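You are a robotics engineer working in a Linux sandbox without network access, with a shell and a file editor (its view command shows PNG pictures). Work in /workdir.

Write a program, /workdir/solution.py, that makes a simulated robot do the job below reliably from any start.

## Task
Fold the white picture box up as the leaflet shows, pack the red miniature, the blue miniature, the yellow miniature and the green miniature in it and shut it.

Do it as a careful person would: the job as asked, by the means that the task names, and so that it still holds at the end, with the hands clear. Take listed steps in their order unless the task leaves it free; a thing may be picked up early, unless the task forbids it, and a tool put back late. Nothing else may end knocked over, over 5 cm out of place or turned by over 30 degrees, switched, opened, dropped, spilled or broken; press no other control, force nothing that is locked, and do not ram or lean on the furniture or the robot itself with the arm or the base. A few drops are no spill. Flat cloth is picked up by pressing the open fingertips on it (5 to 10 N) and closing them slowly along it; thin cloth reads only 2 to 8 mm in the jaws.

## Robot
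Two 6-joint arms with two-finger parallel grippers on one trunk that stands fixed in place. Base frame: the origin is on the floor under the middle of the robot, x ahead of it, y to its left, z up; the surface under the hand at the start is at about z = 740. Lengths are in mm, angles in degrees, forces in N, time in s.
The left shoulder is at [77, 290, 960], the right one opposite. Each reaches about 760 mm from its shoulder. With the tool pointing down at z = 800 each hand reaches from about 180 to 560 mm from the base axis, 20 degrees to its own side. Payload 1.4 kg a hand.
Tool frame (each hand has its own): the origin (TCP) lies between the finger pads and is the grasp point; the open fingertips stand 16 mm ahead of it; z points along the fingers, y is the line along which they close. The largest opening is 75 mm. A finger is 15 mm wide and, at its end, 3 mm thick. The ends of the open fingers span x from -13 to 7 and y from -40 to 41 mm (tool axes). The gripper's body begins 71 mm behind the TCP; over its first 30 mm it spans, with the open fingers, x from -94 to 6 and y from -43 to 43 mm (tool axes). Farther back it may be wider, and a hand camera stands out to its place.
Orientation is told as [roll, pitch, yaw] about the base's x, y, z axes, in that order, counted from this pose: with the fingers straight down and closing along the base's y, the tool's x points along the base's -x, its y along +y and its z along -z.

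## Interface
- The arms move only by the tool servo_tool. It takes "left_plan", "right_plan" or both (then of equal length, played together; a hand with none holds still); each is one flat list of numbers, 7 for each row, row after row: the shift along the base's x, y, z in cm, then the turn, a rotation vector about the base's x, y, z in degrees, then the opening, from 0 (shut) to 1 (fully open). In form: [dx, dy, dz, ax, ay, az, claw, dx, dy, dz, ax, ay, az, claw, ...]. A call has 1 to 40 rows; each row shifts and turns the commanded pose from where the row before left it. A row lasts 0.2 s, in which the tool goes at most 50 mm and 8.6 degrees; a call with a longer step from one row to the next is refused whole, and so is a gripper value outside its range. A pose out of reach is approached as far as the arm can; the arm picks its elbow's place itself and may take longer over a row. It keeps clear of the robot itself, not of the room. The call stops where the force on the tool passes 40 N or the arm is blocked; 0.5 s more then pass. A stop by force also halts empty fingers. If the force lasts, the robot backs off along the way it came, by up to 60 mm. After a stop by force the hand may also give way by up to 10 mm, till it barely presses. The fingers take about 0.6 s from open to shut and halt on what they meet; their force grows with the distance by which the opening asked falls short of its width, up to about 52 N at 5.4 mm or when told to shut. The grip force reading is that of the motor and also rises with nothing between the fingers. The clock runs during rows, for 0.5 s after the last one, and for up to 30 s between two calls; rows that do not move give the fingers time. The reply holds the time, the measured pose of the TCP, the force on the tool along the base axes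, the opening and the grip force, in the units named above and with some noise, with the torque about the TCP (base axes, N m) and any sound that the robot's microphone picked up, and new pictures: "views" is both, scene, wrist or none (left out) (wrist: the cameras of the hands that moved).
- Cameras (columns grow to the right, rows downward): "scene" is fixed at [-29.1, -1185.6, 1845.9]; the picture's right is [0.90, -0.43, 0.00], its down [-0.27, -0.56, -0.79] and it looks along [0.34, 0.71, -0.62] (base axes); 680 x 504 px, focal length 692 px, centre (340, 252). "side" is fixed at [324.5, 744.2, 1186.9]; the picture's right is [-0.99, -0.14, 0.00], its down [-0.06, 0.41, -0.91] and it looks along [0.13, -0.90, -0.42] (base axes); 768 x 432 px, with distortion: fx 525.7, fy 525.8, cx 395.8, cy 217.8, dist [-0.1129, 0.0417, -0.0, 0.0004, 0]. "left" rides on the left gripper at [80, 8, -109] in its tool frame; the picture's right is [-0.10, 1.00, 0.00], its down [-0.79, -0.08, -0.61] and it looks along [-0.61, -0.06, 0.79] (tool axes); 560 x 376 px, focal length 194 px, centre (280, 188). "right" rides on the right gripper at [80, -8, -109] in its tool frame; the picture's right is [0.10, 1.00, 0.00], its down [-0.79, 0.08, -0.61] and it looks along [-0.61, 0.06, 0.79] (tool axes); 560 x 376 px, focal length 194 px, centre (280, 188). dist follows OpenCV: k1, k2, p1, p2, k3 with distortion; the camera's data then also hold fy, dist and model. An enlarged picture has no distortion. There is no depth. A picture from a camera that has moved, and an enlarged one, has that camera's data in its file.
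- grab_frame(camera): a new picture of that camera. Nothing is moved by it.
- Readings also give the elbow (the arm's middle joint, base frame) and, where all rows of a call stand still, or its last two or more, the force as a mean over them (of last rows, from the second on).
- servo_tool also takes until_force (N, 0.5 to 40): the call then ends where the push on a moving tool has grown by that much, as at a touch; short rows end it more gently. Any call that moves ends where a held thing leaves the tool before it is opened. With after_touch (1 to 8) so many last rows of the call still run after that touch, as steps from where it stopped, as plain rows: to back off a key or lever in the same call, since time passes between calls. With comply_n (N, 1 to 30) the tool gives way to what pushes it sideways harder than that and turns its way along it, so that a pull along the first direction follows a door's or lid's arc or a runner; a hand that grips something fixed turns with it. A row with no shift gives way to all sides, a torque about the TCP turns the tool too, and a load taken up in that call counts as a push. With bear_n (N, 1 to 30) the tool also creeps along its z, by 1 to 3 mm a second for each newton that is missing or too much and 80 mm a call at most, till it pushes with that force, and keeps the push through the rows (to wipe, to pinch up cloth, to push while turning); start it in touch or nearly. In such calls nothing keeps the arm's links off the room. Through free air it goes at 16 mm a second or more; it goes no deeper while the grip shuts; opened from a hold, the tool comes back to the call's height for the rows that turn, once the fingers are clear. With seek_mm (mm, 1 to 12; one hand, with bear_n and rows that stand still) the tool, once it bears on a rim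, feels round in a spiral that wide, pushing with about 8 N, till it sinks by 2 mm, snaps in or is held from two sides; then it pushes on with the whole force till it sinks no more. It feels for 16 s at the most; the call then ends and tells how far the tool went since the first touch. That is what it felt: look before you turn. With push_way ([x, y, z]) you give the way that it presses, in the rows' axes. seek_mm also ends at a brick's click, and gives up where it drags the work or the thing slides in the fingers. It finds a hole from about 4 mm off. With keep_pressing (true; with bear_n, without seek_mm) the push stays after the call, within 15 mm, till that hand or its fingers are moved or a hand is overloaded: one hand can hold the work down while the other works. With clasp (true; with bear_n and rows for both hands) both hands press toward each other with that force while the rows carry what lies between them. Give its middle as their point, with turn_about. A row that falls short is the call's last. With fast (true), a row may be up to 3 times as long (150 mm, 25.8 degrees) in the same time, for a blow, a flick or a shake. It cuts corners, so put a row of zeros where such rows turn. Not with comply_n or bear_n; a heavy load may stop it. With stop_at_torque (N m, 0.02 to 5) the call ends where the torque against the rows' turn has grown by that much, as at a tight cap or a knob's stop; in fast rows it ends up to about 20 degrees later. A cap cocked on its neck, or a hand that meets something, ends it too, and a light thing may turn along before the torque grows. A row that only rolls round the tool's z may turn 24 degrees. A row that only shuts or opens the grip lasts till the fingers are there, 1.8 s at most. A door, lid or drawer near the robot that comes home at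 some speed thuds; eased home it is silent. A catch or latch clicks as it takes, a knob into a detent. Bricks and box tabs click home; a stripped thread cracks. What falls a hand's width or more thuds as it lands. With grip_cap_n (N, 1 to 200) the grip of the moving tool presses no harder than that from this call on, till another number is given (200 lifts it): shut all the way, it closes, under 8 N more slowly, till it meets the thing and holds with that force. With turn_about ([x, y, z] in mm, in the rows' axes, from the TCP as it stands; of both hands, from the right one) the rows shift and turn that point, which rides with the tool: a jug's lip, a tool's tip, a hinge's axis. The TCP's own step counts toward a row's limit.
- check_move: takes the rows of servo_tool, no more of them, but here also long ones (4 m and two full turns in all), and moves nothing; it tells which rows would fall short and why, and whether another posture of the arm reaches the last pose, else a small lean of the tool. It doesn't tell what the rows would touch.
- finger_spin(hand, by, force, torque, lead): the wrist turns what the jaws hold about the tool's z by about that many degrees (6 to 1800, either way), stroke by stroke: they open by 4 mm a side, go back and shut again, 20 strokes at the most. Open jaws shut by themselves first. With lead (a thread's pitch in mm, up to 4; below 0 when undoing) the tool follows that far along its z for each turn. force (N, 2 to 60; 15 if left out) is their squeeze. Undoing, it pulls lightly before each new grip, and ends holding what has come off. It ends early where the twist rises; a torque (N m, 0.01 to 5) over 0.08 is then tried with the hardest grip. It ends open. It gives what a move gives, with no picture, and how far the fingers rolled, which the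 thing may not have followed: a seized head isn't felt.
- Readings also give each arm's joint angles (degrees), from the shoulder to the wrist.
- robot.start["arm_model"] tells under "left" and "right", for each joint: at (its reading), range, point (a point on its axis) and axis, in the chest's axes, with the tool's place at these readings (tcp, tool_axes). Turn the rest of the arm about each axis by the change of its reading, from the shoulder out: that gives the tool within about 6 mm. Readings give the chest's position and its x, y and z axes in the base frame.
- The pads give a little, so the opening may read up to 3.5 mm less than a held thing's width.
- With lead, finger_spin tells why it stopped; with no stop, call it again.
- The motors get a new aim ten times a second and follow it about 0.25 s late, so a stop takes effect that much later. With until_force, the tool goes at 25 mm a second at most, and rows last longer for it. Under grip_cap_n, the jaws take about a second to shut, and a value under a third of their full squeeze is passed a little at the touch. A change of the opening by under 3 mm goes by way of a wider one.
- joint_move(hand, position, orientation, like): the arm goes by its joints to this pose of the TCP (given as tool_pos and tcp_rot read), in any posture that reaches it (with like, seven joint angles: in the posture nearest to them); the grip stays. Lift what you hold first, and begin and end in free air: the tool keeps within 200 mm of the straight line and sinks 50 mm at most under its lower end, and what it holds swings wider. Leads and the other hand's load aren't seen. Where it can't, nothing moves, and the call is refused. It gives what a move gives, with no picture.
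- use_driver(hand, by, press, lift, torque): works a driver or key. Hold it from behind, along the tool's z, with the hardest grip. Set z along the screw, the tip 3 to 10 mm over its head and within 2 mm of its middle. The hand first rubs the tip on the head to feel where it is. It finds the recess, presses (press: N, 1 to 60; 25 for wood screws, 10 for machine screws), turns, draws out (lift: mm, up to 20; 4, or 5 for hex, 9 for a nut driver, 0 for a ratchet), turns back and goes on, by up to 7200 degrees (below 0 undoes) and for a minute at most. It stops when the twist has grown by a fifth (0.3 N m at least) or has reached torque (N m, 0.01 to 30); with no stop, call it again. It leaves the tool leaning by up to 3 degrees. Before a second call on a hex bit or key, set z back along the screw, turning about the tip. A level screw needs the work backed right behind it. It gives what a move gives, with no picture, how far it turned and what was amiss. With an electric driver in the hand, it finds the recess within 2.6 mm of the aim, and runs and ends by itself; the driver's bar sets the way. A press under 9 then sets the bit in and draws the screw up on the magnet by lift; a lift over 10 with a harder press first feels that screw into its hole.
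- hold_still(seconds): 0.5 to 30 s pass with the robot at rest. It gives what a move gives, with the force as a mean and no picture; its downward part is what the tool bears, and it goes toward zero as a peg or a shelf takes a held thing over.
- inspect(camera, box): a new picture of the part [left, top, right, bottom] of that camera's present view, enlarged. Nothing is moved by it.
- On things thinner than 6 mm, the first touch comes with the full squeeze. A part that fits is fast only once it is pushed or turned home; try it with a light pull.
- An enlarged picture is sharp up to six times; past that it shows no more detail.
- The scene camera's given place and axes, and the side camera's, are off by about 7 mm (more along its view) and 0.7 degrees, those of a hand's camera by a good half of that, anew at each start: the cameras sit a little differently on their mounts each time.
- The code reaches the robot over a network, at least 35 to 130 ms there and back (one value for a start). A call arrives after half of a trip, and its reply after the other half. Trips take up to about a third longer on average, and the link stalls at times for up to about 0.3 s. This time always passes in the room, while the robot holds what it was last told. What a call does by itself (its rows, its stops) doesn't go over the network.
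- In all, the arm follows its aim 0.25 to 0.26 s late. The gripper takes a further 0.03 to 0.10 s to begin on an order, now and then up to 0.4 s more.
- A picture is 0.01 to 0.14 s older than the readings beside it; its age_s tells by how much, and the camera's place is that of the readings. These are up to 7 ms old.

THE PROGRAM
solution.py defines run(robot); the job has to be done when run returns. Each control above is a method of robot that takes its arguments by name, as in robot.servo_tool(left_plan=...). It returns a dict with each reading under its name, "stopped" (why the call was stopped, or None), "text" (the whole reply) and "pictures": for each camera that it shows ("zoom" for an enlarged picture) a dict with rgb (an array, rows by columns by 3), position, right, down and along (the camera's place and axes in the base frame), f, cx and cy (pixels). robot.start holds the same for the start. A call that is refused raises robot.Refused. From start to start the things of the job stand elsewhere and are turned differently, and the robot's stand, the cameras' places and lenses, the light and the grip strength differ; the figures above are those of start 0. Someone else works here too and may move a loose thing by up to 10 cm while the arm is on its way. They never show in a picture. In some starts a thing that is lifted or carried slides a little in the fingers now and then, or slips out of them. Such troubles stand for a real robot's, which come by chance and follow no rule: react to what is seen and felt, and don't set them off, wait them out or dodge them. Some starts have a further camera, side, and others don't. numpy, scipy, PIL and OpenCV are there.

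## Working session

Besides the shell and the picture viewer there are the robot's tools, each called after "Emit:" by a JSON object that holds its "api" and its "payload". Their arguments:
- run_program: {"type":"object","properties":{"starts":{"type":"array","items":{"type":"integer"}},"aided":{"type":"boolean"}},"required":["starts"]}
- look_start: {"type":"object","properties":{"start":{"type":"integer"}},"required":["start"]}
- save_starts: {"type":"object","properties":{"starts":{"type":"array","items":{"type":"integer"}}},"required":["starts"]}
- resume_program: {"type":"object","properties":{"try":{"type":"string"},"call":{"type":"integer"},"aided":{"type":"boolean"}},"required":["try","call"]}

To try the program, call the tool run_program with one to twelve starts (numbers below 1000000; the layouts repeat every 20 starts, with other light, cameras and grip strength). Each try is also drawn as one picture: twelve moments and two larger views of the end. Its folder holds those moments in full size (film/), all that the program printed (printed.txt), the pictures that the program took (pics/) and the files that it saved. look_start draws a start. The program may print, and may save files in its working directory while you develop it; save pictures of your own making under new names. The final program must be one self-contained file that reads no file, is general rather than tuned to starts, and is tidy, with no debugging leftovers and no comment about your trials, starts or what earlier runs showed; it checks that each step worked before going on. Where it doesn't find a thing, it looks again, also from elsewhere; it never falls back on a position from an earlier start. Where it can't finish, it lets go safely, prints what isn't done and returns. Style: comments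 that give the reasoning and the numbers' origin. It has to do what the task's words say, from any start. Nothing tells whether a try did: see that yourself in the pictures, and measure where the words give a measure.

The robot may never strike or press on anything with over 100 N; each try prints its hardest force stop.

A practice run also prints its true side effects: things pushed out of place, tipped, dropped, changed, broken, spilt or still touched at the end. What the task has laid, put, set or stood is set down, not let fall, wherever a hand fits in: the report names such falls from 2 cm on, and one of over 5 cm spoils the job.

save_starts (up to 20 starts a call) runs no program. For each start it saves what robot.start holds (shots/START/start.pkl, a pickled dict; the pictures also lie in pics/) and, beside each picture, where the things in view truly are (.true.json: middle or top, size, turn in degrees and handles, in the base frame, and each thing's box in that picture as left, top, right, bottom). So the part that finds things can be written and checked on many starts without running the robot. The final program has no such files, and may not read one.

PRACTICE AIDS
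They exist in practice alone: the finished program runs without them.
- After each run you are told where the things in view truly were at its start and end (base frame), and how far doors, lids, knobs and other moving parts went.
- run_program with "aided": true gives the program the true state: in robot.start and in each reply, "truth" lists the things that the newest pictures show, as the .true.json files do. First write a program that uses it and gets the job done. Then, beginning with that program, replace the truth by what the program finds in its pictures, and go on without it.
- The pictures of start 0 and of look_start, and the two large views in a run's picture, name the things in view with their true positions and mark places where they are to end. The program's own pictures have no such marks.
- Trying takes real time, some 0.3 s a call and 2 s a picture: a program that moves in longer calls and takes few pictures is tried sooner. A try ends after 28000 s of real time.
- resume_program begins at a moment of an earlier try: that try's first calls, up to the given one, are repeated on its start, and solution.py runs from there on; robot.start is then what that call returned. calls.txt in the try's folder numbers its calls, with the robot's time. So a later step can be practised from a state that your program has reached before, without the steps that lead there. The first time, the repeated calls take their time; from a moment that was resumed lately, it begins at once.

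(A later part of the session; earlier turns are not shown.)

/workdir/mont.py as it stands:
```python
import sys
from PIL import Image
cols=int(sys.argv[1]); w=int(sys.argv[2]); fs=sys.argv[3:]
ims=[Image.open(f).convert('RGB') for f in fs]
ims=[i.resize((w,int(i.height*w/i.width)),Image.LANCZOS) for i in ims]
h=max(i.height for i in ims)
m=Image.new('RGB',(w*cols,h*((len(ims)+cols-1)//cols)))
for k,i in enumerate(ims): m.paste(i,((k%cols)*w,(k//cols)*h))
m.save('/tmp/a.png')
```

```bash
cd /workdir && cat lg sum last mk fin && ls && W=220 ./lg 116 '== pack' | cut -c1-220 | tail -120
```

```text
#!/bin/bash
# ./lg START [from-regex [to-regex]]  (first range only)
cd /workdir; awk -v a="${2:-.}" -v b="${3:-NEVER}" 'on&&$0~b{print;exit} $0~a{on=1} on' $(./last $1)/log.txt | sed 's/the held thing left the tool/HL/; s/ (left hand)/L/; s/ (right hand)/R/; s/  */ /g' | grep -v -E '^ >> [0-9]+ row [0-9]+[LR]: HL|^v[0-9]+ #[0-9]+ [lr]+ 0.[7-9][0-9] \([-0-9 ]*\) $' | cut -c1-${W:-200}
#!/usr/bin/env python3
import sys,glob,re,pickle,os
for d in sorted(glob.glob('/workdir/runs/%s_start*'%sys.argv[1]),key=lambda d:int(d.split('start')[-1])):
    try: L=open(d+'/log.txt').read()
    except: print(d,'no log'); continue
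    st=re.findall(r'== (\w+) #\d+ \S+ t=(\d+)',L); n=d.split('start')[-1]
    print(n,'last',st[-1],'|',' '.join('%s%d'%(a[0].replace('fold_','')[:5],int(b[1])-int(a[1])) for a,b in zip(st[3:],st[4:])),'| stops',len(re.findall('limit at|blocked',L)),'OOR',L.count('OOR'),'ERR',L.count('ERR'))
    tr=re.findall(r"(?:TROUBLE (#\d+)|CRASH) \w+\((.{0,60}?)\)",L)
    if tr: print('    ','; '.join(a+b for a,b in tr)[:330])
#!/bin/bash
ls -d /workdir/runs/*_start$1 | tail -1
#!/bin/bash
# ./mk START [RUN CKPT [steps...]]   builds the dev solution (optionally resuming) and dry-runs it
cd /workdir; S=$1; R=None; T='[]'
if [ -n "$2" ]; then D=$(ls -d runs/$2*_start$S | tail -1); R="'/workdir/$D/ck_$3.pkl'"; C=$3; shift 3; T=$(python3 -c "import sys;print(sys.argv[1:])" "$@"); [ "$T" = '[]' ] && T="NAMES[NAMES.index('$C'):]"
python3 -c "import pickle;print('resume try','$(basename $D)','call',pickle.load(open($R,'rb'))['n'])"; fi
(cat src/arm.py src/box.py src/eye.py src/find.py src/job.py src/dev.py; [ -f src/x.py ] && cat src/x.py; echo "RESUME=$R; TODO=$T") > solution.py
python3 dry.py $((S%20)) 2>&1 | tail -4; grep -v ' push (' /tmp/dry/log.txt | grep -v "^==" | tail -12 | cut -c1-170
#!/bin/bash
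# builds the final solution.py
cd /workdir; cat src/arm.py src/box.py src/eye.py src/find.py src/job.py | grep -v '#DEV$' > solution.py; python3 -m py_compile solution.py; wc -l solution.py; awk 'length>120{print FILENAME": "FNR": "length}' solution.py
__pycache__
dry.py
dryall
fin
geo.py
last
lg
log.txt
mk
mont.py
pics
runs
shots
solution.py
src
src_072
src_074
src_075
src_076
src_077
src_080
src_081
src_081pre
start0
sum
x_forced.py
== pack #361 13:03:03 t=756
v069 #364 lr 0.78 (448 -4 -0) ERR flap-6
v071 #369 lr 0.83 (450 -5 -0) wing+=89 back=31 
 b(6 -0 0) b(3 2 1) y(2 -3 -2) y(3 1 0) g(-3 -4 5) g- r(2 1 2) r(3 2 2) PICK left 36 (631 55)
 r(1 2 2)v073 #377 l 0.78 (449 -2 0) 
 r(8 -0 0) in hand (-4 -2 3)
 o49.3 g35 e (-1 -1 -1) F (2 -3 3)
 >> 380 left hand OOR: row 1 (row 1: the arm can't take that pose from this posture; short by 0.0 mm and 3.0 degrees)
 in box (34 -31 3) 0
 PICK right 39 (624 -25)
 b(3 1 1)v075 #390 r 0.85 (449 -3 -1) 
 b(5 -1 -2) in hand (-4 -0 3)
 o49.3 g40 e (-2 1 -0) F (-2 -4 7)
 in box (-44 -36 3) 3
 PICK right 27 (617 -108)
 y(1 1 0)v077 #403 r 0.67/0.66/0.18 (448 -2 -1) 
 y(0 2 4) in hand (-2 2 1)
 o49.3 g35 e (-1 -1 1) F (-6 -6 6)
 in box (38 29 3) 3
 PICK right 18 (604 -195)
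 g-TROUBLE #410 Trouble('the green miniature has moved') ['pack', 'stow', 'pick']
 b(1 -2 1) b(1 -2 -3) y(2 1 -3) y(1 -2 5) g(-2 -5 5) g- r(3 -1 -2) r(1 -1 2) PICK right 18 (607 -197)
 g-TROUBLE #422 Trouble('the green miniature has moved') ['pack', 'stow', 'pick']
 b(2 -2 1) b(1 -1 0) y(1 -0 -6) y(2 -1 5) g(-2 -6 8) g- r(2 -1 0) r(2 -2 0) PICK right 18 (607 -197)
 g-TROUBLE #434 Trouble('the green miniature has moved') ['pack', 'stow', 'pick']
v092 #443 lr 0.81 (451 -4 -0) ERR top+5
 b(2 -3 2) b(1 -1 -3) y(1 -0 -5) y(2 -0 2) g(0 -6 2) g- r(2 -1 -2) r(2 -0 3) PICK right 18 (609 -197)
 g-TROUBLE #446 Trouble('the green miniature has moved') ['pack', 'stow', 'pick']
v095 #451 lr 0.83 (451 -4 -0) ERR top+6
v097 #455 lr 0.80 (451 -4 -0) ERR top+7
 b(2 -3 0) b(1 -1 -1) y(2 0 -3) y(2 0 2) g(-3 -6 8) g- r(3 -2 0) r(2 -1 -1) PICK right 18 (606 -197)
 g-TROUBLE #458 Trouble('the green miniature has moved') ['pack', 'stow', 'pick']
v100 #463 lr 0.82 (451 -4 -0) ERR top+7
v102 #467 lr 0.82 (451 -5 -0) ERR top+7
 b(2 -3 -2) b(1 -3 0) y(2 1 -1) y(2 1 2) g(-1 -6 6) g- r(3 -2 -2) r(2 -1 0) PICK right 18 (607 -198)
 g-TROUBLE #470 Trouble('the green miniature has moved') ['pack', 'stow', 'pick']
CRASH RuntimeError('enough')
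 at run if not s.attempt(getattr(Dev,step)): log('GAVE UP'); break
 at attempt self.troubled(trouble) #DEV
 at troubled if s.bad>MAXBAD: raise RuntimeError('enough')
== end #470 13:06:41
```

```bash
cd /workdir && cat src/find.py && grep -n "def " src/job.py
```

```text
# ---------------------------------------------------------------------------------------------------------------------
# Finding things by their colour
# ---------------------------------------------------------------------------------------------------------------------

# Each miniature's chroma against the table's (see View.chroma) and its size, as measured in the pictures.
CHROMA = {'red': vec(0.96, 0.01), 'blue': vec(-0.19, 0.6), 'yellow': vec(0.22, -0.72), 'green': vec(-0.43, -0.27)}
MINI = vec(70, 50, 16)
BOARD_TOP = TABLE + 6                      # they lie on a loose drying board, 85 mm wide


def table_tint(view):
    """The bare table's chroma: it is the least red part of what lies in the table's plane."""
    uv = view.project(np.array([(x, y, TABLE) for x in range(240, 680, 12) for y in range(-450, 500, 12)]))
    columns, rows = uv[view.shows(uv)].astype(int).T
    chroma = view.chroma()[rows, columns][view.smooth[rows, columns, 1] > 50]
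    return np.median(chroma[chroma[:, 0] < np.percentile(chroma[:, 0], 45)], 0)


def table_edge(views):
    """The x of the table's near edge: beyond it the table's colour outweighs the darker floor."""
    xs = np.arange(130, 330, 5)
    ground = np.array([(x, y, TABLE) for x in xs for y in range(-450, 450, 5)], float)
    green = np.zeros(len(ground))
    for view in views:
        uv = view.project(ground)
        seen = view.shows(uv)
        columns, rows = uv[seen].astype(int).T
        chroma, level = view.chroma()[rows, columns], view.smooth[rows, columns, 1]
        bare = (chroma < 0.08).all(1) & (level > 55)
        green[seen] += np.where(bare, 1, np.where(level < 130, -1, 0))
    return xs[np.argmin(np.cumsum(green.reshape(len(xs), -1).sum(1)))]


def card_votes(view):
    """1 where a pixel is whiter than the table, -1 where not. Dark pixels may be the robot, so they count little."""
    return np.where(view.smooth[..., 1] < 70, -0.2, np.where(view.chroma() @ (0.9, 0.45) > 0.085, 1, -1)) * view.free


def colour_votes(view, colour):
    """1 where a pixel has a miniature's hue at half its strength or more, else -1."""
    own = CHROMA[colour] / (CHROMA[colour] @ CHROMA[colour])
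    along, across = view.chroma() @ own, view.chroma() @ (-own[1], own[0])
    match = (along > 0.5) & (np.abs(across) < 0.45 * along)
    return (cv2.morphologyEx(match.astype(np.uint8), cv2.MORPH_CLOSE, np.ones((5, 5), np.uint8)) * 2.0 - 1) * view.free


def silhouette(view, solids, shrink=1):
    inside = np.zeros(view.free[::shrink, ::shrink].shape, np.uint8)
    for corners in solids:
        if ((corners - view.eye) @ view.R[:, 2]).min() > 10:
            hull = cv2.convexHull((view.project(corners) * 16 / shrink).astype(np.int32))
            cv2.fillConvexPoly(inside, hull, 1, shift=4)
    return inside > 0


def climb(score, pose, step):
    """Climbs to the nearest peak of a score, halving the step three times."""
    best = score(pose)
    for _ in range(4):
        moves = [way * sign for way in np.diag(step) for sign in (1, -1)]
        while True:
            value, k = max((score(pose + move), k) for k, move in enumerate(moves))
            if value <= best:
                break
            best, pose = value, pose + moves[k]
        step = step / 2
    return best, pose


def find_box(views, angles, around, spread):
    """The x, y and yaw, within a spread, at which the large panels cover most card (by area, not by pixels)."""
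    panels = [p for p in BLANK.corners(*BLANK.frames(vec(0, 0, 0, 0), angles)) if np.ptp(p, axis=0).max() > 100]
    cards = [card_votes(view)[::3, ::3] * (np.linalg.norm(view.eye - (*around[:2], TABLE)) / view.f) ** 2
             for view in views]

    def score(pose):
        heading = turn(0, 0, pose[2])
        solids = [p @ heading.T + (*pose[:2], TABLE) for p in panels]
        return sum(card[silhouette(view, solids, 3)].sum() for view, card in zip(views, cards))
    step = vec(30, 30, 12)
    grid = np.stack(np.meshgrid(*[np.arange(-(s // d), s // d + 1) * d for s, d in zip(spread, step)]), -1)
    likely = sorted(grid.reshape(-1, 3) + around, key=score)[-4:]
    return max((climb(score, pose, step / 2) for pose in likely), key=lambda found: found[0])[1]


def mini_corners(pose):
    corners = np.array([(x, y, z) for x in (-.5, .5) for y in (-.5, .5) for z in (0, 1)]) * MINI
    return corners @ turn(0, 0, pose[3]).T + pose[:3]


def find_mini(view, colour, frames, floor=BOARD_TOP):
    """The x, y, z and yaw of the underside of a miniature that lies at the height `floor`, or None.

    Its block is fitted to each large patch of its colour within reach. What the box or the fingers hide of it
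    doesn't count against it.
    """
    votes = colour_votes(view, colour)
    _, _, stats, middles = cv2.connectedComponentsWithStats((votes > 0).astype(np.uint8))

    def outline(pose):
        return silhouette(view, [mini_corners(vec(*pose[:2], floor, pose[2]))])
    for k in 1 + np.argsort(-stats[1:, cv2.CC_STAT_AREA])[:6]:
        ray = view.R @ vec(*(middles[k] - view.centre) / view.f, 1)
        middle = view.eye + ray * (floor + 12 - view.eye[2]) / min(ray[2], -0.01)
        if not (200 < middle[0] < 780 and abs(middle[1]) < 550):
            continue
        screens = [corners for corners, R in zip(BLANK.corners(*frames), frames[0])
                   if ((view.eye - corners[0]) @ R[:, 2]) * ((middle - corners[0]) @ R[:, 2]) < 0]
        clear = ~silhouette(view, screens) & (view.free > 0)
        vote = np.where(clear, votes, np.maximum(votes, 0))
        size = outline((*middle[:2], 0)).sum()
        if not 0.25 * size < stats[k, cv2.CC_STAT_AREA] < 1.7 * size:
            continue
        best, pose = max((climb(lambda pose: vote[outline(pose)].sum(), vec(*middle[:2], yaw), vec(4, 4, 8))
                          for yaw in (0, -45, 45, 90)), key=lambda found: found[0])
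        if best > 0.4 * max((outline(pose) & clear).sum(), 0.65 * size):
            return vec(*pose[:2], floor, (pose[2] + 90) % 180 - 90)
    return None
27:    def __init__(self, job, arm, name, along, lean):
36:    def R(self, roll):
39:    def anchor(self, opening):
42:    def spot(self, inset, height=0.0):
45:    def force(self, down):
49:    def aim(self, inset, opening, roll):
52:    def straddle(self, angle, shift=0.0):
57:    def target(self, height):
60:    def land(self, down, both=False):
66:    def ease(self):
72:    def bite(self, force, lift=0.0):
93:    def tilt(self, roll, step):
97:    def twist(self, roll, down):
103:    def leave(self):
110:    def __init__(self, robot):
122:    def heading(self):
125:    def place(self, *point):
129:    def angle(self, name):
132:    def frame(self, name, **angles):
137:    def on(self, name, point, **angles):
142:    def stance(self, arm, lean, yaw):
148:    def view(self, camera):
151:    def doubt_lid(self, by=8):
154:    def doubt_sides(self):
157:    def look(self, *arms):
189:    def sight(self, *arms):
196:    def shown(self, name):
200:    def overview(self, aside=0, ahead=None):
209:    def check(self, name, least):
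218:    def locate(self):
228:    def calibrate(self):
244:    def survey(self):
261:    def find_mini(self, view, colour, floor=BOARD_TOP):
264:    def note_mini(self, colour, pose):
271:    def find_board(self):
281:    def route(self, arm, place, R, point=SHUT_TIP, claw=None):
291:    def other(self, arm):
294:    def travel(self, arm, *target, **options):
301:    def gather(self, targets):
306:    def park(self, arm):
309:    def rise(self, arm, height=CLEAR):
315:    def lift(self, arm):
320:    def let_go(self):
338:    def press(self, spots, force, lean=15, opening=SPAN, square=True):
348:    def drag(self, goal):
376:    def handle(self, height, tipped=0, unfolded=0):
388:    def take_handle(self):
395:    def leave_handle(self):
401:    def carry(self, goal):
412:    def room(self, y):
419:    def slide(self, x, y, margin):
433:    def lever(self, shift, *hands):
483:    def prise(self):
504:    def overfold(self, hand, final):
525:    def crease(self, name):
550:    def fold_far_side(self):
553:    def fold_near_side(self):
558:    def sweep(self, arm, name, final):
565:        def spot(angle, height=0):
586:    def tuck(self, arm, name, enough):
596:    def fold_ears(self):
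613:    def straighten(self):
623:    def near_grip(self, height, angle=None):
629:    def roll_pose(self, front, top, inner, tilt, opening=0):
635:    def open_way(self):
644:        def stage(front, top, opening=0):
653:    def curled_way(self):
655:        def stage(front, opening=SPAN):
662:    def raise_front(self, curled):
698:    def bear_down(self, place, R, point, force, inward=0):
708:    def free_near_side(self, rows):
716:    def roll_inner(self, curled):
743:    def lock_tabs(self):
747:        def pose(rock):
767:    def front_stands(self):
770:    def seat(self):
787:    def fold_front(self):
809:    def front_grip(self, height=16, tipped=0):
813:    def holds_front(self):
816:    def take_front(self):
825:    def stands(self, x, y, yaw):
828:    def hold_at(self, x, y, yaw, lifted=8):
842:    def put_box(self, x, y):
853:    def opened(self):
857:    def lid_stands(self):
860:    def lid_pose(self, bent, y, tilt):
865:    def look_at_lid(self):
870:    def raise_lid(self):
874:        def pose(bent):
909:    def edge_grip(self, name, point, out, lean, **angles):
915:    def grip_edge(self, pose, hover):
923:    def fold_wing(self, name):
927:        def pose(angle, off=0):
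948:    def fold_near_wing(self):
951:    def fold_far_wing(self):
954:    def fold_flap(self):
958:        def pose(angle, lowered=0, off=0):
980:    def mini_grip(self, pose, tilt, height=0):
986:    def reach_for(self, pose, slot):
1000:    def holds_mini(self, arm):
1003:    def held(self, arm, colour):
1007:    def pick(self, colour, slot):
1032:    def put_back(self):
1041:    def free_slot(self):
1043:        def space(slot):
1047:    def stow(self, colour):
1052:        def over(height):
1074:    def pack(self):
1088:    def shut(self):
1097:        def pose(bent):
1100:        def guide(tilt, height=0, drawn=0):
1104:        def press(bent, force):
1145:    def attempt(self, step):
1168:def run(robot):
```

```bash
cd /workdir && D=$(./last 116) && ls $D | head -150 | tr '\n' ' '; ./sum 081
```

```text
calls.txt ck_calibrate.pkl ck_find_board.pkl ck_fold_ears.pkl ck_fold_far_side.pkl ck_fold_far_wing.pkl ck_fold_flap.pkl ck_fold_front.pkl ck_fold_near_side.pkl ck_fold_near_wing.pkl ck_locate.pkl ck_pack.pkl ck_raise_lid.pkl ck_t410.pkl ck_t422.pkl ck_t434.pkl ck_t446.pkl ck_t458.pkl ck_t470.pkl film film.png log.txt pics printed.txt rec.pkl solution.py v000.jpg v001.jpg v002.jpg v003.jpg v004.jpg v005.jpg v006.jpg v007.jpg v008.jpg v009.jpg v010.jpg v011.jpg v012.jpg v013.jpg v014.jpg v015.jpg v016.jpg v017.jpg v018.jpg v019.jpg v020.jpg v021.jpg v022.jpg v023.jpg v024.jpg v025.jpg v026.jpg v027.jpg v028.jpg v029.jpg v030.jpg v031.jpg v032.jpg v033.jpg v034.jpg v035.jpg v036.jpg v037.jpg v038.jpg v039.jpg v040.jpg v041.jpg v042.jpg v043.jpg v044.jpg v045.jpg v046.jpg v047.jpg v048.jpg v049.jpg v050.jpg v051.jpg v052.jpg v053.jpg v054.jpg v055.jpg v056.jpg v057.jpg v058.jpg v059.jpg v060.jpg v061.jpg v062.jpg v063.jpg v064.jpg v065.jpg v066.jpg v067.jpg v068.jpg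 v069.jpg v070.jpg v071.jpg v072.jpg v073.jpg v074.jpg v075.jpg v076.jpg v077.jpg v078.jpg v079.jpg v080.jpg v081.jpg v082.jpg v083.jpg v084.jpg v085.jpg v086.jpg v087.jpg v088.jpg v089.jpg v090.jpg v091.jpg v092.jpg v093.jpg v094.jpg v095.jpg v096.jpg v097.jpg v098.jpg v099.jpg v100.jpg v101.jpg v102.jpg v103.jpg 112 last ('shut', '878') | far_s218 near_104 ears133 front121 raise52 near_51 far_w41 flap34 pack106 | stops 1 OOR 1 ERR 11
113 last ('shut', '954') | far_s240 near_160 ears131 front127 raise52 near_49 far_w41 flap35 pack101 | stops 1 OOR 1 ERR 2
114 last ('shut', '861') | far_s166 near_116 ears135 front150 raise48 near_50 far_w41 flap36 pack101 | stops 2 OOR 1 ERR 11
115 last ('shut', '1008') | far_s307 near_137 ears132 front132 raise53 near_47 far_w40 flap36 pack106 | stops 2 OOR 0 ERR 2
116 last ('pack', '756') | far_s170 near_114 ears146 front119 raise55 near_53 far_w40 flap41 | stops 1 OOR 1 ERR 15
     #410'the green miniature has moved'; #422'the green miniature has moved'; #434'the green miniature has moved'; #446'the green miniature has moved'; #458'the green miniature has moved'; #470'the green miniature has moved'; 'enough'
117 last ('shut', '1036') | far_s252 near_206 ears133 front144 raise53 near_50 far_w40 flap37 pack103 | stops 0 OOR 0 ERR 4
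118 last ('shut', '824') | far_s174 near_111 ears129 front115 raise47 near_50 far_w40 flap34 pack105 | stops 0 OOR 0 ERR 8
119 last ('shut', '817') | far_s172 near_100 ears144 front118 raise51 near_49 far_w39 flap34 pack92 | stops 1 OOR 0 ERR 6
140 last ('shut', '919') | far_s241 near_116 ears132 front128 raise53 near_52 far_w40 flap34 pack105 | stops 1 OOR 0 ERR 16
145 last ('shut', '868') | far_s177 near_147 ears130 front124 raise47 near_49 far_w39 flap34 pack104 | stops 0 OOR 2 ERR 11
149 last ('shut', '871') | far_s217 near_114 ears129 front114 raise52 near_48 far_w39 flap33 pack108 | stops 0 OOR 0 ERR 13
150 last ('shut', '845') | far_s167 near_113 ears145 front118 raise52 near_50 far_w40 flap35 pack108 | stops 0 OOR 1 ERR 6
```

```bash
cd /workdir && sed -n '105,335p' src/job.py
```

```text
        self.arm.to(self.spot(5, 6), self.R(3), self.anchor(self.wide + 4), step=7)
        self.job.rise(self.arm)


class Job:
    def __init__(self, robot):
        self.robot, self.rig = robot, Rig(robot)
        self.arms = self.left, self.right = self.rig.left, self.rig.right
        self.eye = Tracker(self.rig)
        self.box = self.eye.box                # x, y, z and yaw, shared with the tracker
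        self.tints, self.shots = {}, []        # each camera's view of the table's colour; the last look's shots
        self.outset = 0                        # by how much a far table edge moves the work outward
        self.board = np.zeros((0, 2))          # points along the drying board's near edge
        self.row = None                        # the middle of the row of miniatures
        self.minis, self.packed = {}, {}       # each miniature's pose in the room, and in the box if it lies there
        self.load = None                       # while one is carried: the arm, the pose it came from, the hand's tilt

    def heading(self):
        return turn(0, 0, self.box[3])

    def place(self, *point):
        """A point of the box, in the room."""
        return self.box[:3] + self.heading() @ vec(*point)

    def angle(self, name):
        return self.eye.angles[PANEL[name]]

    def frame(self, name, **angles):
        """A panel's turn and shift, if some hinges stood at these angles."""
        R, t = BLANK.frames(self.box, [angles.get(n, a) for n, a in zip(BLANK.names, self.eye.angles)])
        return R[PANEL[name]], t[PANEL[name]]

    def on(self, name, point, **angles):
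        """Where a point of the flat blank goes with its panel."""
        R, t = self.frame(name, **angles)
        return t + R @ vec(*point)

    def stance(self, arm, lean, yaw):
        """The hand turned so that its camera is on its own side (at a yaw of 90), and leaning to that side."""
        return self.heading() @ turn(-arm.own * lean, 0, 0) @ turn(0, 0, -arm.own * yaw) @ DOWN

    # ----- Looking

    def view(self, camera):
        return View(self.robot.grab_frame(camera=camera)['pictures'][camera], self.tints[camera])

    def doubt_lid(self, by=8):
        self.eye.expect(by, back=self.angle('back'), lid=self.angle('lid'))

    def doubt_sides(self):
        self.eye.expect(4.5, **{name: min(self.angle(name), 80) for name in ('side+', 'side-')})

    def look(self, *arms):
        """Updates the model from these hands' cameras. If it doesn't fit, what may have happened is tried in turn."""
        eye = self.eye
        views = [self.view(arm.name) for arm in arms]
        self.shots = [eye.take(arm, view) for arm, view in zip(arms, views)]
        eye.loosen(3, 1.5)
        x, P = eye.x.copy(), eye.P.copy()
        self.looked(self.shots, None)  #DEV
        fits = []
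        for guess in ('as known', 'front sprung', 'lid moved', 'box moved'):
            eye.x[:], eye.P = x, P.copy()
            if guess == 'front sprung':
                if self.angle('top') < 20 or self.rig.clicks >= 2:
                    continue
                eye.expect(10, front=53, top=40, inner=0.7 * self.angle('inner'))
            if guess == 'lid moved':
                self.doubt_lid(10)
            if guess == 'box moved':
                eye.relocate(*find_box([self.view('scene'), *views], eye.angles, self.box[[0, 1, 3]], (120, 120, 36)))
            score, *rest = eye.fit(self.shots)
            fits.append((score - 10 * len(fits), *rest))      # a rarer event has to fit clearly better
            _, share, eye.x[:], eye.P = max(fits, key=lambda fit: fit[0])
            if share > GOOD:
                break
        for shot in self.shots:
            eye.aim(*shot)
        self.looked(self.shots, fits)  #DEV
        if share < POOR:
            eye.x[:], eye.P = x, P
            raise Trouble('the box is not to be seen')
        return views

    def sight(self, *arms):
        """The last look before a touch. If the box has moved meanwhile, the approach has to be planned anew."""
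        before = self.box.copy()
        self.look(*arms)
        if (np.abs(self.box - before) > (15, 15, 15, 8)).any():
            raise Trouble('the box has moved')

    def shown(self, name):
        """Whether the last look bears out a panel's angle, or at least doesn't speak against it."""
        return self.eye.support(self.shots, self.eye.angles, BLANK.moves[:, PANEL[name]])[0] > -1

    def overview(self, aside=0, ahead=None):
        """Looks with both hands from above the lid's reach: at the box, or at the table `ahead` mm out."""
        x, pitch = (np.interp(ahead or self.box[0], (350, 580), span) for span in ((365, 430), (-7, -20)))
        y = aside + (0 if ahead else np.clip(self.box[1] - 30, -30, 40))
        R = turn(0, pitch, 0) @ DOWN
        self.gather({arm: (vec(x, arm.own * max(70, arm.own * y + 130), TABLE + 230), R, SHUT_TIP, SPAN)
                     for arm in self.arms})
        return self.look(*self.arms)

    def check(self, name, least):
        """Makes sure that a panel stands at an angle or more, from other places if it wasn't seen well."""
        for aside in (0, 110):
            if self.eye.doubts()[PANEL[name]] > 6:
                self.let_go()
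                self.overview(aside)
        if self.angle(name) < least:
            raise Trouble('the %s stands at only %.0f degrees' % (name, self.angle(name)))

    def locate(self):
        """Finds the flat blank roughly, anywhere within the arms' common reach."""
        views = {name: View(self.robot.start['pictures'][name]) for name in ('scene', 'left', 'right')}
        for arm in self.arms:
            self.eye.take(arm, views[arm.name])
        for name, view in views.items():
            view.tint = self.tints[name] = table_tint(view)
        self.box[2] = TABLE
        self.eye.relocate(*find_box(views.values(), self.eye.angles, vec(370, 50, 0), (150, 240, 48)))

    def calibrate(self):
        """Looks at the blank from three unlike postures, which tells the arms' errors from the blank's place."""
        pictures = {arm: [] for arm in self.arms}
        stations = (40, 150, 150, -20, 0, -20), (90, 130, 110, -10, -20, -75), (60, 130, 100, -35, 0, 30)
        for ahead, aside, height, roll, pitch, yaw in stations:
            for arm in self.arms:
                x, y = max(self.box[0] + ahead, 340), np.clip(self.box[1] - 60, -60, 60) + arm.own * aside
                R = turn(roll * arm.own, pitch, 0) @ turn(0, 0, yaw * arm.own) @ DOWN
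                arm.swing(arm.posture((x, y, TABLE + height), R), SPAN)
            self.rig.go()
            for arm, view in zip(self.arms, self.look(*self.arms)):
                pictures[arm].append(view)
        self.outset = max(0, table_edge(pictures[self.left] + pictures[self.right]) - 230)
        for arm in self.arms:
            self.eye.see_fingers(arm, pictures[arm])

    def survey(self):
        """Finds every miniature, from further places if one is hidden. The nearer camera's word counts."""
        missing = set(CHROMA)
        board, box = (0, 580), (0, None)
        for station in [*((box, board) if self.packed else (board, box)), (110, 580), (-110, 580)]:
            views = self.overview(*station)
            for colour in list(missing):
                found = [(np.linalg.norm(pose[:3] - view.eye), pose) for view in views
                         for pose in [self.find_mini(view, colour)] if pose is not None]
                if found:
                    self.note_mini(colour, min(found, key=lambda entry: entry[0])[1])
                    missing.remove(colour)
            if not missing:
                return
        for colour in missing - set(self.packed):
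            raise Trouble('the %s miniature is not to be seen' % colour)

    def find_mini(self, view, colour, floor=BOARD_TOP):
        return find_mini(view, colour, self.eye.frames(), floor)

    def note_mini(self, colour, pose):
        self.minis[colour] = pose
        local = (self.heading().T @ (pose[:3] - self.box[:3]))[:2]
        self.packed.pop(colour, None)
        if np.abs(local).max() < 80:
            self.packed[colour] = local

    def find_board(self):
        """The drying board mustn't be pushed about. Its near edge lies half its width before the miniatures' row."""
        self.survey()
        poses = np.array(list(self.minis.values()))
        self.row = np.median(poses, 0)
        heading = turn(0, 0, self.row[3])[:2, :2]
        self.board = np.array([pose[:2] + heading @ (-42.5, y) for pose in poses for y in range(-45, 46, 5)])

    # ----- Moving through the air

    def route(self, arm, place, R, point=SHUT_TIP, claw=None):
        claw = arm.claw if claw is None else claw
        card = np.vstack([dots @ Rp.T + t for dots, Rp, t in zip(BLANK.dots, *self.eye.frames())])
        route = Route(arm, self.other(arm), np.c_[card, np.zeros(len(card))], max(claw, arm.claw))
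        path = route.find(arm.posture(place, R, point))
        self.routed(route, path)  #DEV
        for q in path:
            arm.swing(q, arm.claw if len(path) > 1 and q is path[0] else claw)
        return arm

    def other(self, arm):
        return self.right if arm is self.left else self.left

    def travel(self, arm, *target, **options):
        for _ in range(3):
            if self.route(arm, *target, **options).go() and np.linalg.norm(arm.pose()[0] - arm.goal()[0]) < 30:
                return
            arm.resync()
        raise Trouble('the %s arm is held up' % arm.name)

    def gather(self, targets):
        """Brings the arms to their targets, first the one that moves away from the other."""
        for arm in sorted(targets, key=lambda arm: arm.own * (arm.at() - targets[arm][0])[1]):
            self.travel(arm, *targets[arm])

    def park(self, arm):
        self.travel(arm, vec(330, arm.own * 360, TABLE + 235), DOWN, claw=SPAN)

    def rise(self, arm, height=CLEAR):
        p, R = arm.goal()
        tip = p + R @ SHUT_TIP
        if tip[2] < TABLE + height - 3:
            arm.to(vec(*tip[:2], TABLE + height), step=20)

    def lift(self, arm):
        """Takes the push off gently, so that the blank isn't flicked, and rises."""
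        arm.to(step=3)
        self.rise(arm)

    def let_go(self):
        """Gets both hands off the work, wherever they are. A miniature is set down first."""
        self.rig.go()
        if self.load:
            self.put_back()
        for arm in self.arms:
            if arm.at()[2] < TABLE + CLEAR - 10 or arm.grip() > 5:
                arm.to(step=3).wait(1, claw=min(SPAN, arm.opening() + 22) if arm.opening() > 1 else 0)
                try:
                    p, R = arm.goal()
                    arm.to(p - R[:, 2] * 25, step=10)
                    self.rise(arm)
                except Unreachable:
                    pass            # it has backed off as far as its joints allow
                arm.go()
```

```bash
cd /workdir && sed -n '975,1200p' src/job.py; cat src/dev.py
```

```text
        self.look_at_lid()
        self.check('flap', 52)

    # ----- The miniatures

    def mini_grip(self, pose, tilt, height=0):
        """Across a miniature's width, with the hand tilted outward and its lower corner 2 mm off the board."""
        heading = turn(0, 0, pose[3])
        place = pose[:3] + heading @ vec(-5 - 0.3 * height, 0, 2 + 6 * sin(tilt) + height)
        return place, heading @ turn(0, -tilt, 0) @ DOWN

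    def reach_for(self, pose, slot):
        """The arm and the least tilt that reach both a miniature and its place, with reach to spare if possible."""
        poses = pose, vec(*self.place(*slot, CARD), self.box[3])
        for spare in (15, 4):
            for tilt in range(6, 40, 3):
                for arm in sorted(self.arms, key=lambda arm: -arm.own * pose[1]):
                    try:
                        if min(arm.chain.room(arm.posture(*self.mini_grip(end + (ahead, 0, 0, 0), tilt, height)))
                               for end in poses for height in (0, 70) for ahead in (0, spare)) > 3:
                            return arm, tilt
                    except Unreachable:
                        pass
        raise Trouble('a miniature is out of reach')

    def holds_mini(self, arm):
        return 45 < arm.opening() < 56

    def held(self, arm, colour):
        if not self.holds_mini(arm):
            raise Trouble('the %s miniature is not in the fingers' % colour)

    def pick(self, colour, slot):
        """Looks again from just above the miniature, follows it if it has moved, and lifts it.

        Returns the arm, its tilt, and the middle of the miniature's underside in tool axes.
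        """
        for _ in range(3):
            known = self.minis[colour]
            arm, tilt = self.reach_for(known, slot)
            self.park(self.other(arm))
            self.chose(arm, tilt, known)  #DEV
            self.travel(arm, *self.mini_grip(known, tilt, 50), claw=SPAN)
            pose = self.find_mini(self.look(arm)[0], colour)
            if pose is None:
                break
            self.minis[colour] = pose
            if np.abs(pose - known).max() < 12:      # the open jaws clear it by that much
                arm.settle().to(*self.mini_grip(pose, tilt, 18), step=10).go()
                arm.settle().to(*self.mini_grip(pose, tilt), step=5).wait(1, claw=44).go()
                self.held(arm, colour)
                self.load = arm, pose, tilt
                p, R = arm.pose()
                arm.to(*self.mini_grip(pose, tilt, 58), step=10).go()
                return arm, tilt, R.T @ (pose[:3] - p) * (1, 0, 1)
        raise Trouble('the %s miniature has moved' % colour)

    def put_back(self):
        """Sets a carried miniature down where it came from."""
        arm, pose, tilt = self.load
        if self.holds_mini(arm):
            self.route(arm, *self.mini_grip(pose, tilt, 58)).go()
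            arm.settle().to(*self.mini_grip(pose, tilt), step=5).to(push=-UP * 3).go()
            arm.wait(2, claw=62).to(*self.mini_grip(pose, tilt, 70), step=10).go()
        self.load = None

    def free_slot(self):
        """The first place that no miniature lies in, else the one with most room."""
        def space(slot):
            return min((np.max(np.abs(slot - other) / (70, 64)) for other in self.packed.values()), default=2)
        return max(SLOTS, key=lambda slot: min(space(slot), 0.95))

    def stow(self, colour):
        """Carries a miniature over its place, sees how it lies in the fingers by now, and lowers it till it bears."""
        slot = self.free_slot()
        arm, tilt, foot = self.pick(colour, slot)

        def over(height):
            return self.place(*slot, CARD + height), self.heading() @ turn(0, -tilt, 0) @ DOWN, foot
        for _ in range(3):
            self.held(arm, colour)
            before = self.box.copy()
            self.travel(arm, *over(60))
            view, = self.look(arm)
            if np.abs(self.box - before).max() < 12:
                break
        self.held(arm, colour)
        p, R = arm.pose()
        seen = self.find_mini(view, colour, arm.at(foot)[2])
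        if seen is not None:
            self.in_hand(R.T @ (seen[:3] - p) - foot)  #DEV
            foot = R.T @ (seen[:3] - p) * (1, 0, 1)
        arm.settle().to(*over(20), step=8).go()
        arm.settle().to(*over(0), step=3).to(point=foot, push=-UP * 3).go()
        self.note('', arm)  #DEV
        arm.wait(2, claw=58).to(*over(70), step=10).go()      # wider would push its neighbour
        self.packed[colour], self.load = slot, None
        self.stowed(colour)  #DEV

    def pack(self):
        """The box goes close before the row, so that the way is short and one tilt of the hand suits both its ends."""
        x = max(360, self.row[0] - 172)
        self.put_box(x, np.clip(self.row[1] - 15, max(-80, x - 450), 120))
        self.survey()
        for colour in CHROMA:
            if colour not in self.packed:
                self.stow(colour)
        self.survey()
        if len(self.packed) < len(CHROMA):
            raise Trouble('a miniature lies outside the box')

    # ----- Leaflet 8: shut, with the wings and the flap inside

    def shut(self):
        """The right hand swings the lid down. The flap enters only when bent to 95 degrees, more than it rests at.

        So a finger of the left hand lies on the front wall's inner edge as a shoehorn: the flap slides down it, and
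        the finger stands up and is drawn out when the flap's edge is past the wall's top.
        """
        arm, horn = self.right, self.left
        corner = vec(0, -17, 7)                # on the inner finger's pad, at an opening of 34

        def pose(bent):
            return self.lid_pose(bent, np.interp(bent, (55, 110), (-305, -235)), np.interp(bent, (55, 165), (55, 28)))

        def guide(tilt, height=0, drawn=0):
            R = self.heading() @ turn(-tilt, 0, 0) @ DOWN
            return self.place(0, 88.2, 42 + height) - R[:, 2] * drawn, R, corner

        def press(bent, force):
            arm.to(*pose(bent), push=self.heading() @ vec(0, sin(bent), cos(bent)) * force, step=5)
        self.put_box(np.clip(self.box[0], 350, 375), np.clip(self.box[1], 0, 40))
        start = self.opened()
        self.travel(horn, *guide(52, 20), claw=34)
        behind = self.on('lid', (0, np.interp(start, (55, 110), (-305, -235)), -30))
        self.travel(arm, behind, pose(start)[1], claw=0)
        self.sight(horn, arm)
        horn.settle().to(*guide(52), step=3).to(point=corner, push=-UP * 3).go()
        for bent in np.arange(start - 10, 135, 6):
            arm.to(*pose(bent), step=15)
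        for bent in (140, 148, 155, 160, 164):
            press(bent, 2.5)
        smooth = self.rig.go()
        self.note('back lid flap wing+ wing-', arm)  #DEV
        if smooth:
            for tilt, force in ((44, 3), (36, 2), (28, 1), (15, 0)):
                horn.to(*guide(tilt), -UP * force, step=3)
            self.rig.go()
            for bent, force in ((167, 5), (170, 7), (172, 9), (174, 10)):
                press(bent, force)
            smooth = self.rig.go()
            self.note('back lid flap', arm)  #DEV
        horn.to(*guide(22), step=3).to(*guide(24, 0, 30), step=4).to(*guide(35, 20, 70), step=15).go()
        if smooth:
            press(180, 15)
            smooth = arm.wait(10).go() and 32 < arm.at()[2] - TABLE < 46      # the shut box is 42 high
            self.note('back lid flap wing+ wing-', arm)  #DEV
        arm.to(step=3)
        self.rise(arm, 150 if smooth else 260)
        self.rig.go()
        if smooth:
            self.eye.expect(4.5, back=87, lid=93)
            self.eye.expect(2, flap=85)
        else:
            self.eye.expect(10, back=45, lid=40)
        self.overview()
        if self.opened() < 165:
            self.eye.expect(8, flap=60)
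            raise Trouble('the lid does not stay shut')

    def attempt(self, step):
        """Does a step. After trouble it lets go, looks at the whole box and tries again from what it sees."""
        for tries in range(TRIES):
            try:
                if tries:
                    self.let_go()
                    self.overview()
                step(self)
                self.rig.go()
                return True
            except Trouble as trouble:
                print('Trouble: %s.' % trouble)
                self.troubled(trouble)  #DEV
        return False


STEPS = [(Job.locate, 'finding the blank'), (Job.calibrate, 'measuring the arms'),
         (Job.find_board, 'finding the miniatures'), (Job.fold_far_side, 'the far side'),
         (Job.fold_near_side, 'the near side'), (Job.fold_ears, 'the ears'), (Job.fold_front, 'the front wall'),
         (Job.raise_lid, 'raising the lid'), (Job.fold_near_wing, 'the near wing'), (Job.fold_far_wing, 'the far wing'),
         (Job.fold_flap, 'the flap'), (Job.pack, 'packing the miniatures'), (Job.shut, 'shutting the lid')]


def run(robot):
    job = Job(robot)
    for k, (step, _) in enumerate(STEPS):
        if not job.attempt(step):
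            job.attempt(Job.let_go)
            print('Not done: %s.' % ', '.join(name for _, name in STEPS[k:]))
            return
    print('The box is folded, packed and shut.')


import pickle,builtins,os,traceback
DRY=os.getcwd().startswith('/tmp/dry')
NOTES=True; MAXBAD=5; import time
LOG=open('log.txt','w')
def log(*a): builtins.print(*a,file=LOG,flush=True)
def f1(v,f='%.1f'): return '('+' '.join(f%x for x in np.ravel(v))+')'
TN={'left side':'side+','right side':'side-','left front ear':'ear+','right front ear':'ear-','left back ear':'heel+','right back ear':'heel-','front wall':'front','wall top':'top','inner wall':'inner','back wall':'back','lid':'lid','left lid wing':'wing+','right lid wing':'wing-','lid flap':'flap'}
def tr(r): return {t['name'].replace('white picture box','').strip():t for t in r.get('truth',[])}
def tangs(r): return {TN[k]:v['now'] for k,v in tr(r).items() if 'now' in v and k in TN}
def save(n,rgb): cv2.imwrite(n+'.jpg',rgb[...,::-1],[cv2.IMWRITE_JPEG_QUALITY,92])
def draw(v,R,t):
    im=v.rgb.copy(); keep,P,sl,miss,w,_=v.edges(R,t,1)
    for u,ww in zip(v.project(P),w): cv2.circle(im,tuple(int(x) for x in np.round(u)),1,(255,0,0) if ww<.4 else (0,0,255),-1)
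    return im
class Spy:
    def __init__(s,robot,start,n): s.r,s.start,s.n,s.Refused=robot,start,n,robot.Refused; s.fresh={}; s.truth={}; s.box=None; s.things={}
    def __getattr__(s,k):
        def call(**a):
            r=getattr(s.r,k)(**a); s.n+=1; s.truth.update(tangs(r)); s.fresh.update(tangs(r)); s.things.update(tr(r))
            if '' in tr(r): t=tr(r)['']; s.box=vec(*t['centre'],(t['yaw']+360)%360-180,t['tilt'])
            for l in r['text'].split('\n'):
                if l and not l.startswith(('time','left_','right_','chest','left joints','right joints','stops so far')) and k in('servo_tool','hold_still') and not DRY: log('  >>',s.n,l.replace('stopped in ','').replace('; the commanded pose is now the measured one','').replace('out of reach, approached as far as the arm can','OOR')[:130])
            return r
        return call
class Dev(Job):
    n=0; rec=[]
    def local(s,P): return s.heading().T@(P-s.box[:3])
    def look(s,*arms):
        if DRY: s.eye.P[range(4,19),range(4,19)]=1; return [View(s.robot.start['pictures'][a.name]) for a in arms]
        s.robot.fresh={}
        return Job.look(s,*arms)
    def looked(s,shots,fits):
        e=s.eye
        if fits is None:
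            s.before=e.x.copy(),e.P.copy(),[e.seen_at[a] for a in(s.left,s.right)]
            return
        T=s.robot.fresh; bad={k:s.angle(k)-v for k,v in T.items() if abs(s.angle(k)-v)>4.5}
        off=s.box[[0,1,3]]-s.robot.box[[0,1,3]]; jump=s.off is None or np.abs(off-s.off).max()>4; s.off=off
        s.rec.append(dict(shots=[(v.rgb,v.free,a.name,qq,a.slip.copy(),v.f,v.centre) for v,a,qq in shots],before=s.before,x=e.x.copy(),truth=dict(T),box=s.robot.box,things=dict(s.robot.things),n=s.n,tints=s.tints))
        for v,a,_ in shots: save('v%03d'%s.n,draw(v,*e.frames())); s.n+=1
        new={k:v for k,v in T.items() if abs(v-s.last.get(k,0))>3.5}; s.last.update(new)
        log('v%03d'%(s.n-1),'#%d'%s.robot.n,''.join(a.name[0] for _,a,_ in shots),'/'.join('%.2f'%f[1] for f in fits),f1(s.box[[0,1,3]],'%.0f'),('off'+f1(off,'%.0f'))*int(jump),' '.join('%s=%.0f'%kv for kv in new.items()),'ERR '*bool(bad)+' '.join('%s%+.0f'%kv for kv in bad.items()))
    def shown(s,name): return DRY or Job.shown(s,name)
    def tmini(s,colour):
        t=s.robot.things[colour+' miniature']; return vec(*t['centre'][:2],t['centre'][2]-8,t['yaw']%180-90)
    def find_mini(s,view,colour,floor=BOARD_TOP):
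        if DRY: return None if floor!=BOARD_TOP else vec(*s.place(*s.packed[colour],3),0) if colour in s.packed else s.tmini(colour)
        p=Job.find_mini(s,view,colour,floor); builtins.print(' '+colour[0]+('-' if p is None else f1((p-s.tmini(colour))[[0,1,3]]-(*s.off[:2],0),'%.0f')),end='',file=LOG); return p
    def calibrate(s):
        Job.calibrate(s)
        if DRY: s.outset=float(np.clip(s.tmini('blue')[0]-594,0,25))
        log('outset',s.outset)
    def shut(s):
        try: Job.shut(s)
        except Trouble:
            if not DRY: raise
    def chose(s,arm,tilt,p): log('  PICK',arm.name,tilt,f1(p[:2],'%.0f'))
    def in_hand(s,off): log(' in hand',f1(off,'%.0f'))
    def stowed(s,colour):
        if DRY: return
        s.robot.inspect(camera='side',box=[20,20,660,420])
        t=s.tmini(colour); b=s.robot.box
        log('     in box',f1(turn(0,0,-b[3])@(t[:3]-vec(*b[:2],740)),'%.0f'),'%.0f'%(t[3]-b[3]))
    def troubled(s,e):
        log('TROUBLE #%d'%s.robot.n,repr(e),[f.name for f in traceback.extract_tb(e.__traceback__)[1:5]]); s.bad=getattr(s,'bad',0)+1
        pickle.dump(s.state(),open('ck_t%d.pkl'%s.robot.n,'wb'))
        if s.bad>MAXBAD: raise RuntimeError('enough')
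    def note(s,name,arm=None,cam='side'):
        arm=arm or s.left
        s.robot.fresh={}; R=s.rig.reply
        if name and NOTES: s.robot.inspect(camera=cam,box=[20,20,660,420])
        p,Rr=arm.pose(); gp,gR=arm.goal()
        log('   ',' '.join('%s=%.0f%s'%(n,s.robot.truth.get(n,-99),'?'*(n not in s.robot.fresh)) for n in name.split()),'o%.1f g%.0f'%(arm.opening(),arm.grip()),'e',f1(s.heading().T@(p+Rr@SHUT_TIP-gp-gR@SHUT_TIP),'%.0f'),'F',f1(R[arm.name+'_force'],'%.0f'))
    def routed(s,route,path):
        if route.most<0: log('ROUTE',route.arm.name,'%.0f'%route.most,len(path),[f.line[:60] for f in traceback.extract_stack()[-5:-2]][-2:])
    def trace(s,arm,force=0): DRY or builtins.print(' F'+f1(arm.force(),'%.0f') if force else ' %s%.0f/g%.0f'%(arm.name[0],arm.opening(),arm.grip()),file=LOG,end='')
    def probe(s,hand,tag=''): s.note(hand.name,hand.arm)
    def shot(s,cam='scene',at=(0,0,20),w=110):
        if DRY: return
        if cam in('left','right'): box=[100,20,460,300]
        else:
            u=View(s.robot.start['pictures'][cam]).project(s.place(*at)); box=[int(max(0,u[0]-w)),int(max(0,u[1]-w*.7)),int(u[0]+w),int(u[1]+w*.7)]
        r=s.robot.inspect(camera=cam,box=box); save('v%03d'%s.n,r['pictures']['zoom']['rgb']); log('v%03d'%s.n,'zoom',cam); s.n+=1
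    def state(s):
        e=s.eye
        return dict(start=s.robot.start,n=s.robot.n,truth=s.robot.truth,tbox=s.robot.box,things=s.robot.things,reply={k:v for k,v in s.rig.reply.items() if k!='pictures'},x=e.x,P=e.P,seen=[e.seen_at[a] for a in(s.left,s.right)],
            arms=[{k:getattr(a,k) for k in('command','q','push','claw','slip','rows')} for a in(s.left,s.right)],job={k:v for k,v in s.__dict__.items() if k not in('robot','rig','left','right','arms','eye','box','n','last','before','shots','load')})
    def restore(s,c):
        e=s.eye; e.x[:]=c['x']; e.P[:]=c['P']; s.rig.reply=c['reply']; s.robot.truth,s.robot.box,s.robot.things=c['truth'],c['tbox'],c['things']; s.__dict__.update(c['job'])
        for a,q,d in zip((s.left,s.right),c['seen'],c['arms']): e.seen_at[a]=q; a.__dict__.update(d)
NAMES=[f.__name__ for f,_ in STEPS]
WORST={}; GAP=45; JOB=[]
def planned(rig,arm,q,aim):
    if not DRY: return
    o=rig.left if arm is rig.right else rig.right; b=arm.chain.balls(q,arm.claw); c=arm.chain.balls(aim,arm.claw)[:20]; c=c[c[:,2]-c[:,3]<880]
    where=tuple(f.name for f in traceback.extract_stack() if f.filename.endswith('solution.py') and f.name not in('planned','add','to','swing','run','travel','rise','route','attempt','gather','<lambda>'))
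    card=np.vstack([d@R.T+t for d,R,t in zip(BLANK.dots,*JOB[0].eye.frames())]); card=np.c_[card,np.zeros(len(card))]
    for k,v,lim in(('armcard',gap(b[12:],card),5),('gap',gap(b,o.chain.balls(o.q,o.claw)),GAP),('stand',(c[:,0]-c[:,3]).min(initial=999),160),('limit',min(arm.chain.room(q),arm.chain.room(aim)),0.6)):
        if v<lim and v<WORST.get((k,arm.name,where),999): WORST[k,arm.name,where]=v
Rig.planned=planned
def run(robot):
    c=pickle.load(open(RESUME,'rb')) if RESUME else None; t0=time.time()
    if DRY and c: robot.r.update(c['reply'])
    spy=Spy(robot,c['start'] if c else robot.start,c['n'] if c else 0); s=Dev(spy); s.off=None; s.last={}; JOB.append(s)
    spy.things.update(tr(spy.start))
    if c: s.restore(c); s.bad=0; s.rig.clicks=0
    try:
        for step in TODO or NAMES:
            log('==',step,'#%d'%spy.n,time.strftime('%H:%M:%S'),'t=%.0f'%s.rig.reply['time']); pickle.dump(s.state(),open('ck_%s.pkl'%step,'wb'))
            if not s.attempt(getattr(Dev,step)): log('GAVE UP'); break
        pickle.dump(s.state(),open('ck_end.pkl','wb'))
    except Exception as e: log('CRASH',repr(e)); [log('  at',f.name,f.line[:90]) for f in traceback.extract_tb(e.__traceback__)[-3:]]
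    for k,v in WORST.items(): log('WARN',k,'%.0f'%v)
    log('== end #%d'%spy.n,time.strftime('%H:%M:%S')); pickle.dump(s.rec,open('rec.pkl','wb'))
```

```bash
cd /workdir && D=$(./last 116) && grep -n -E "^v0(7[6-9]|8[0-3])" $D/log.txt | cut -c1-120; python3 mont.py 2 700 $D/v078.jpg $D/v079.jpg $D/v080.jpg $D/v081.jpg
```

```text
116:v076 #397 r 0.92 (447 -1 -0)   
122:v078 #410 r 0.84 (449 -3 -0)   
124:v080 #415 lr 0.82 (451 -4 -0)   
125:v082 #419 lr 0.82 (452 -4 -0)   
127:v083 #422 r 0.81 (449 -2 -0)   
```

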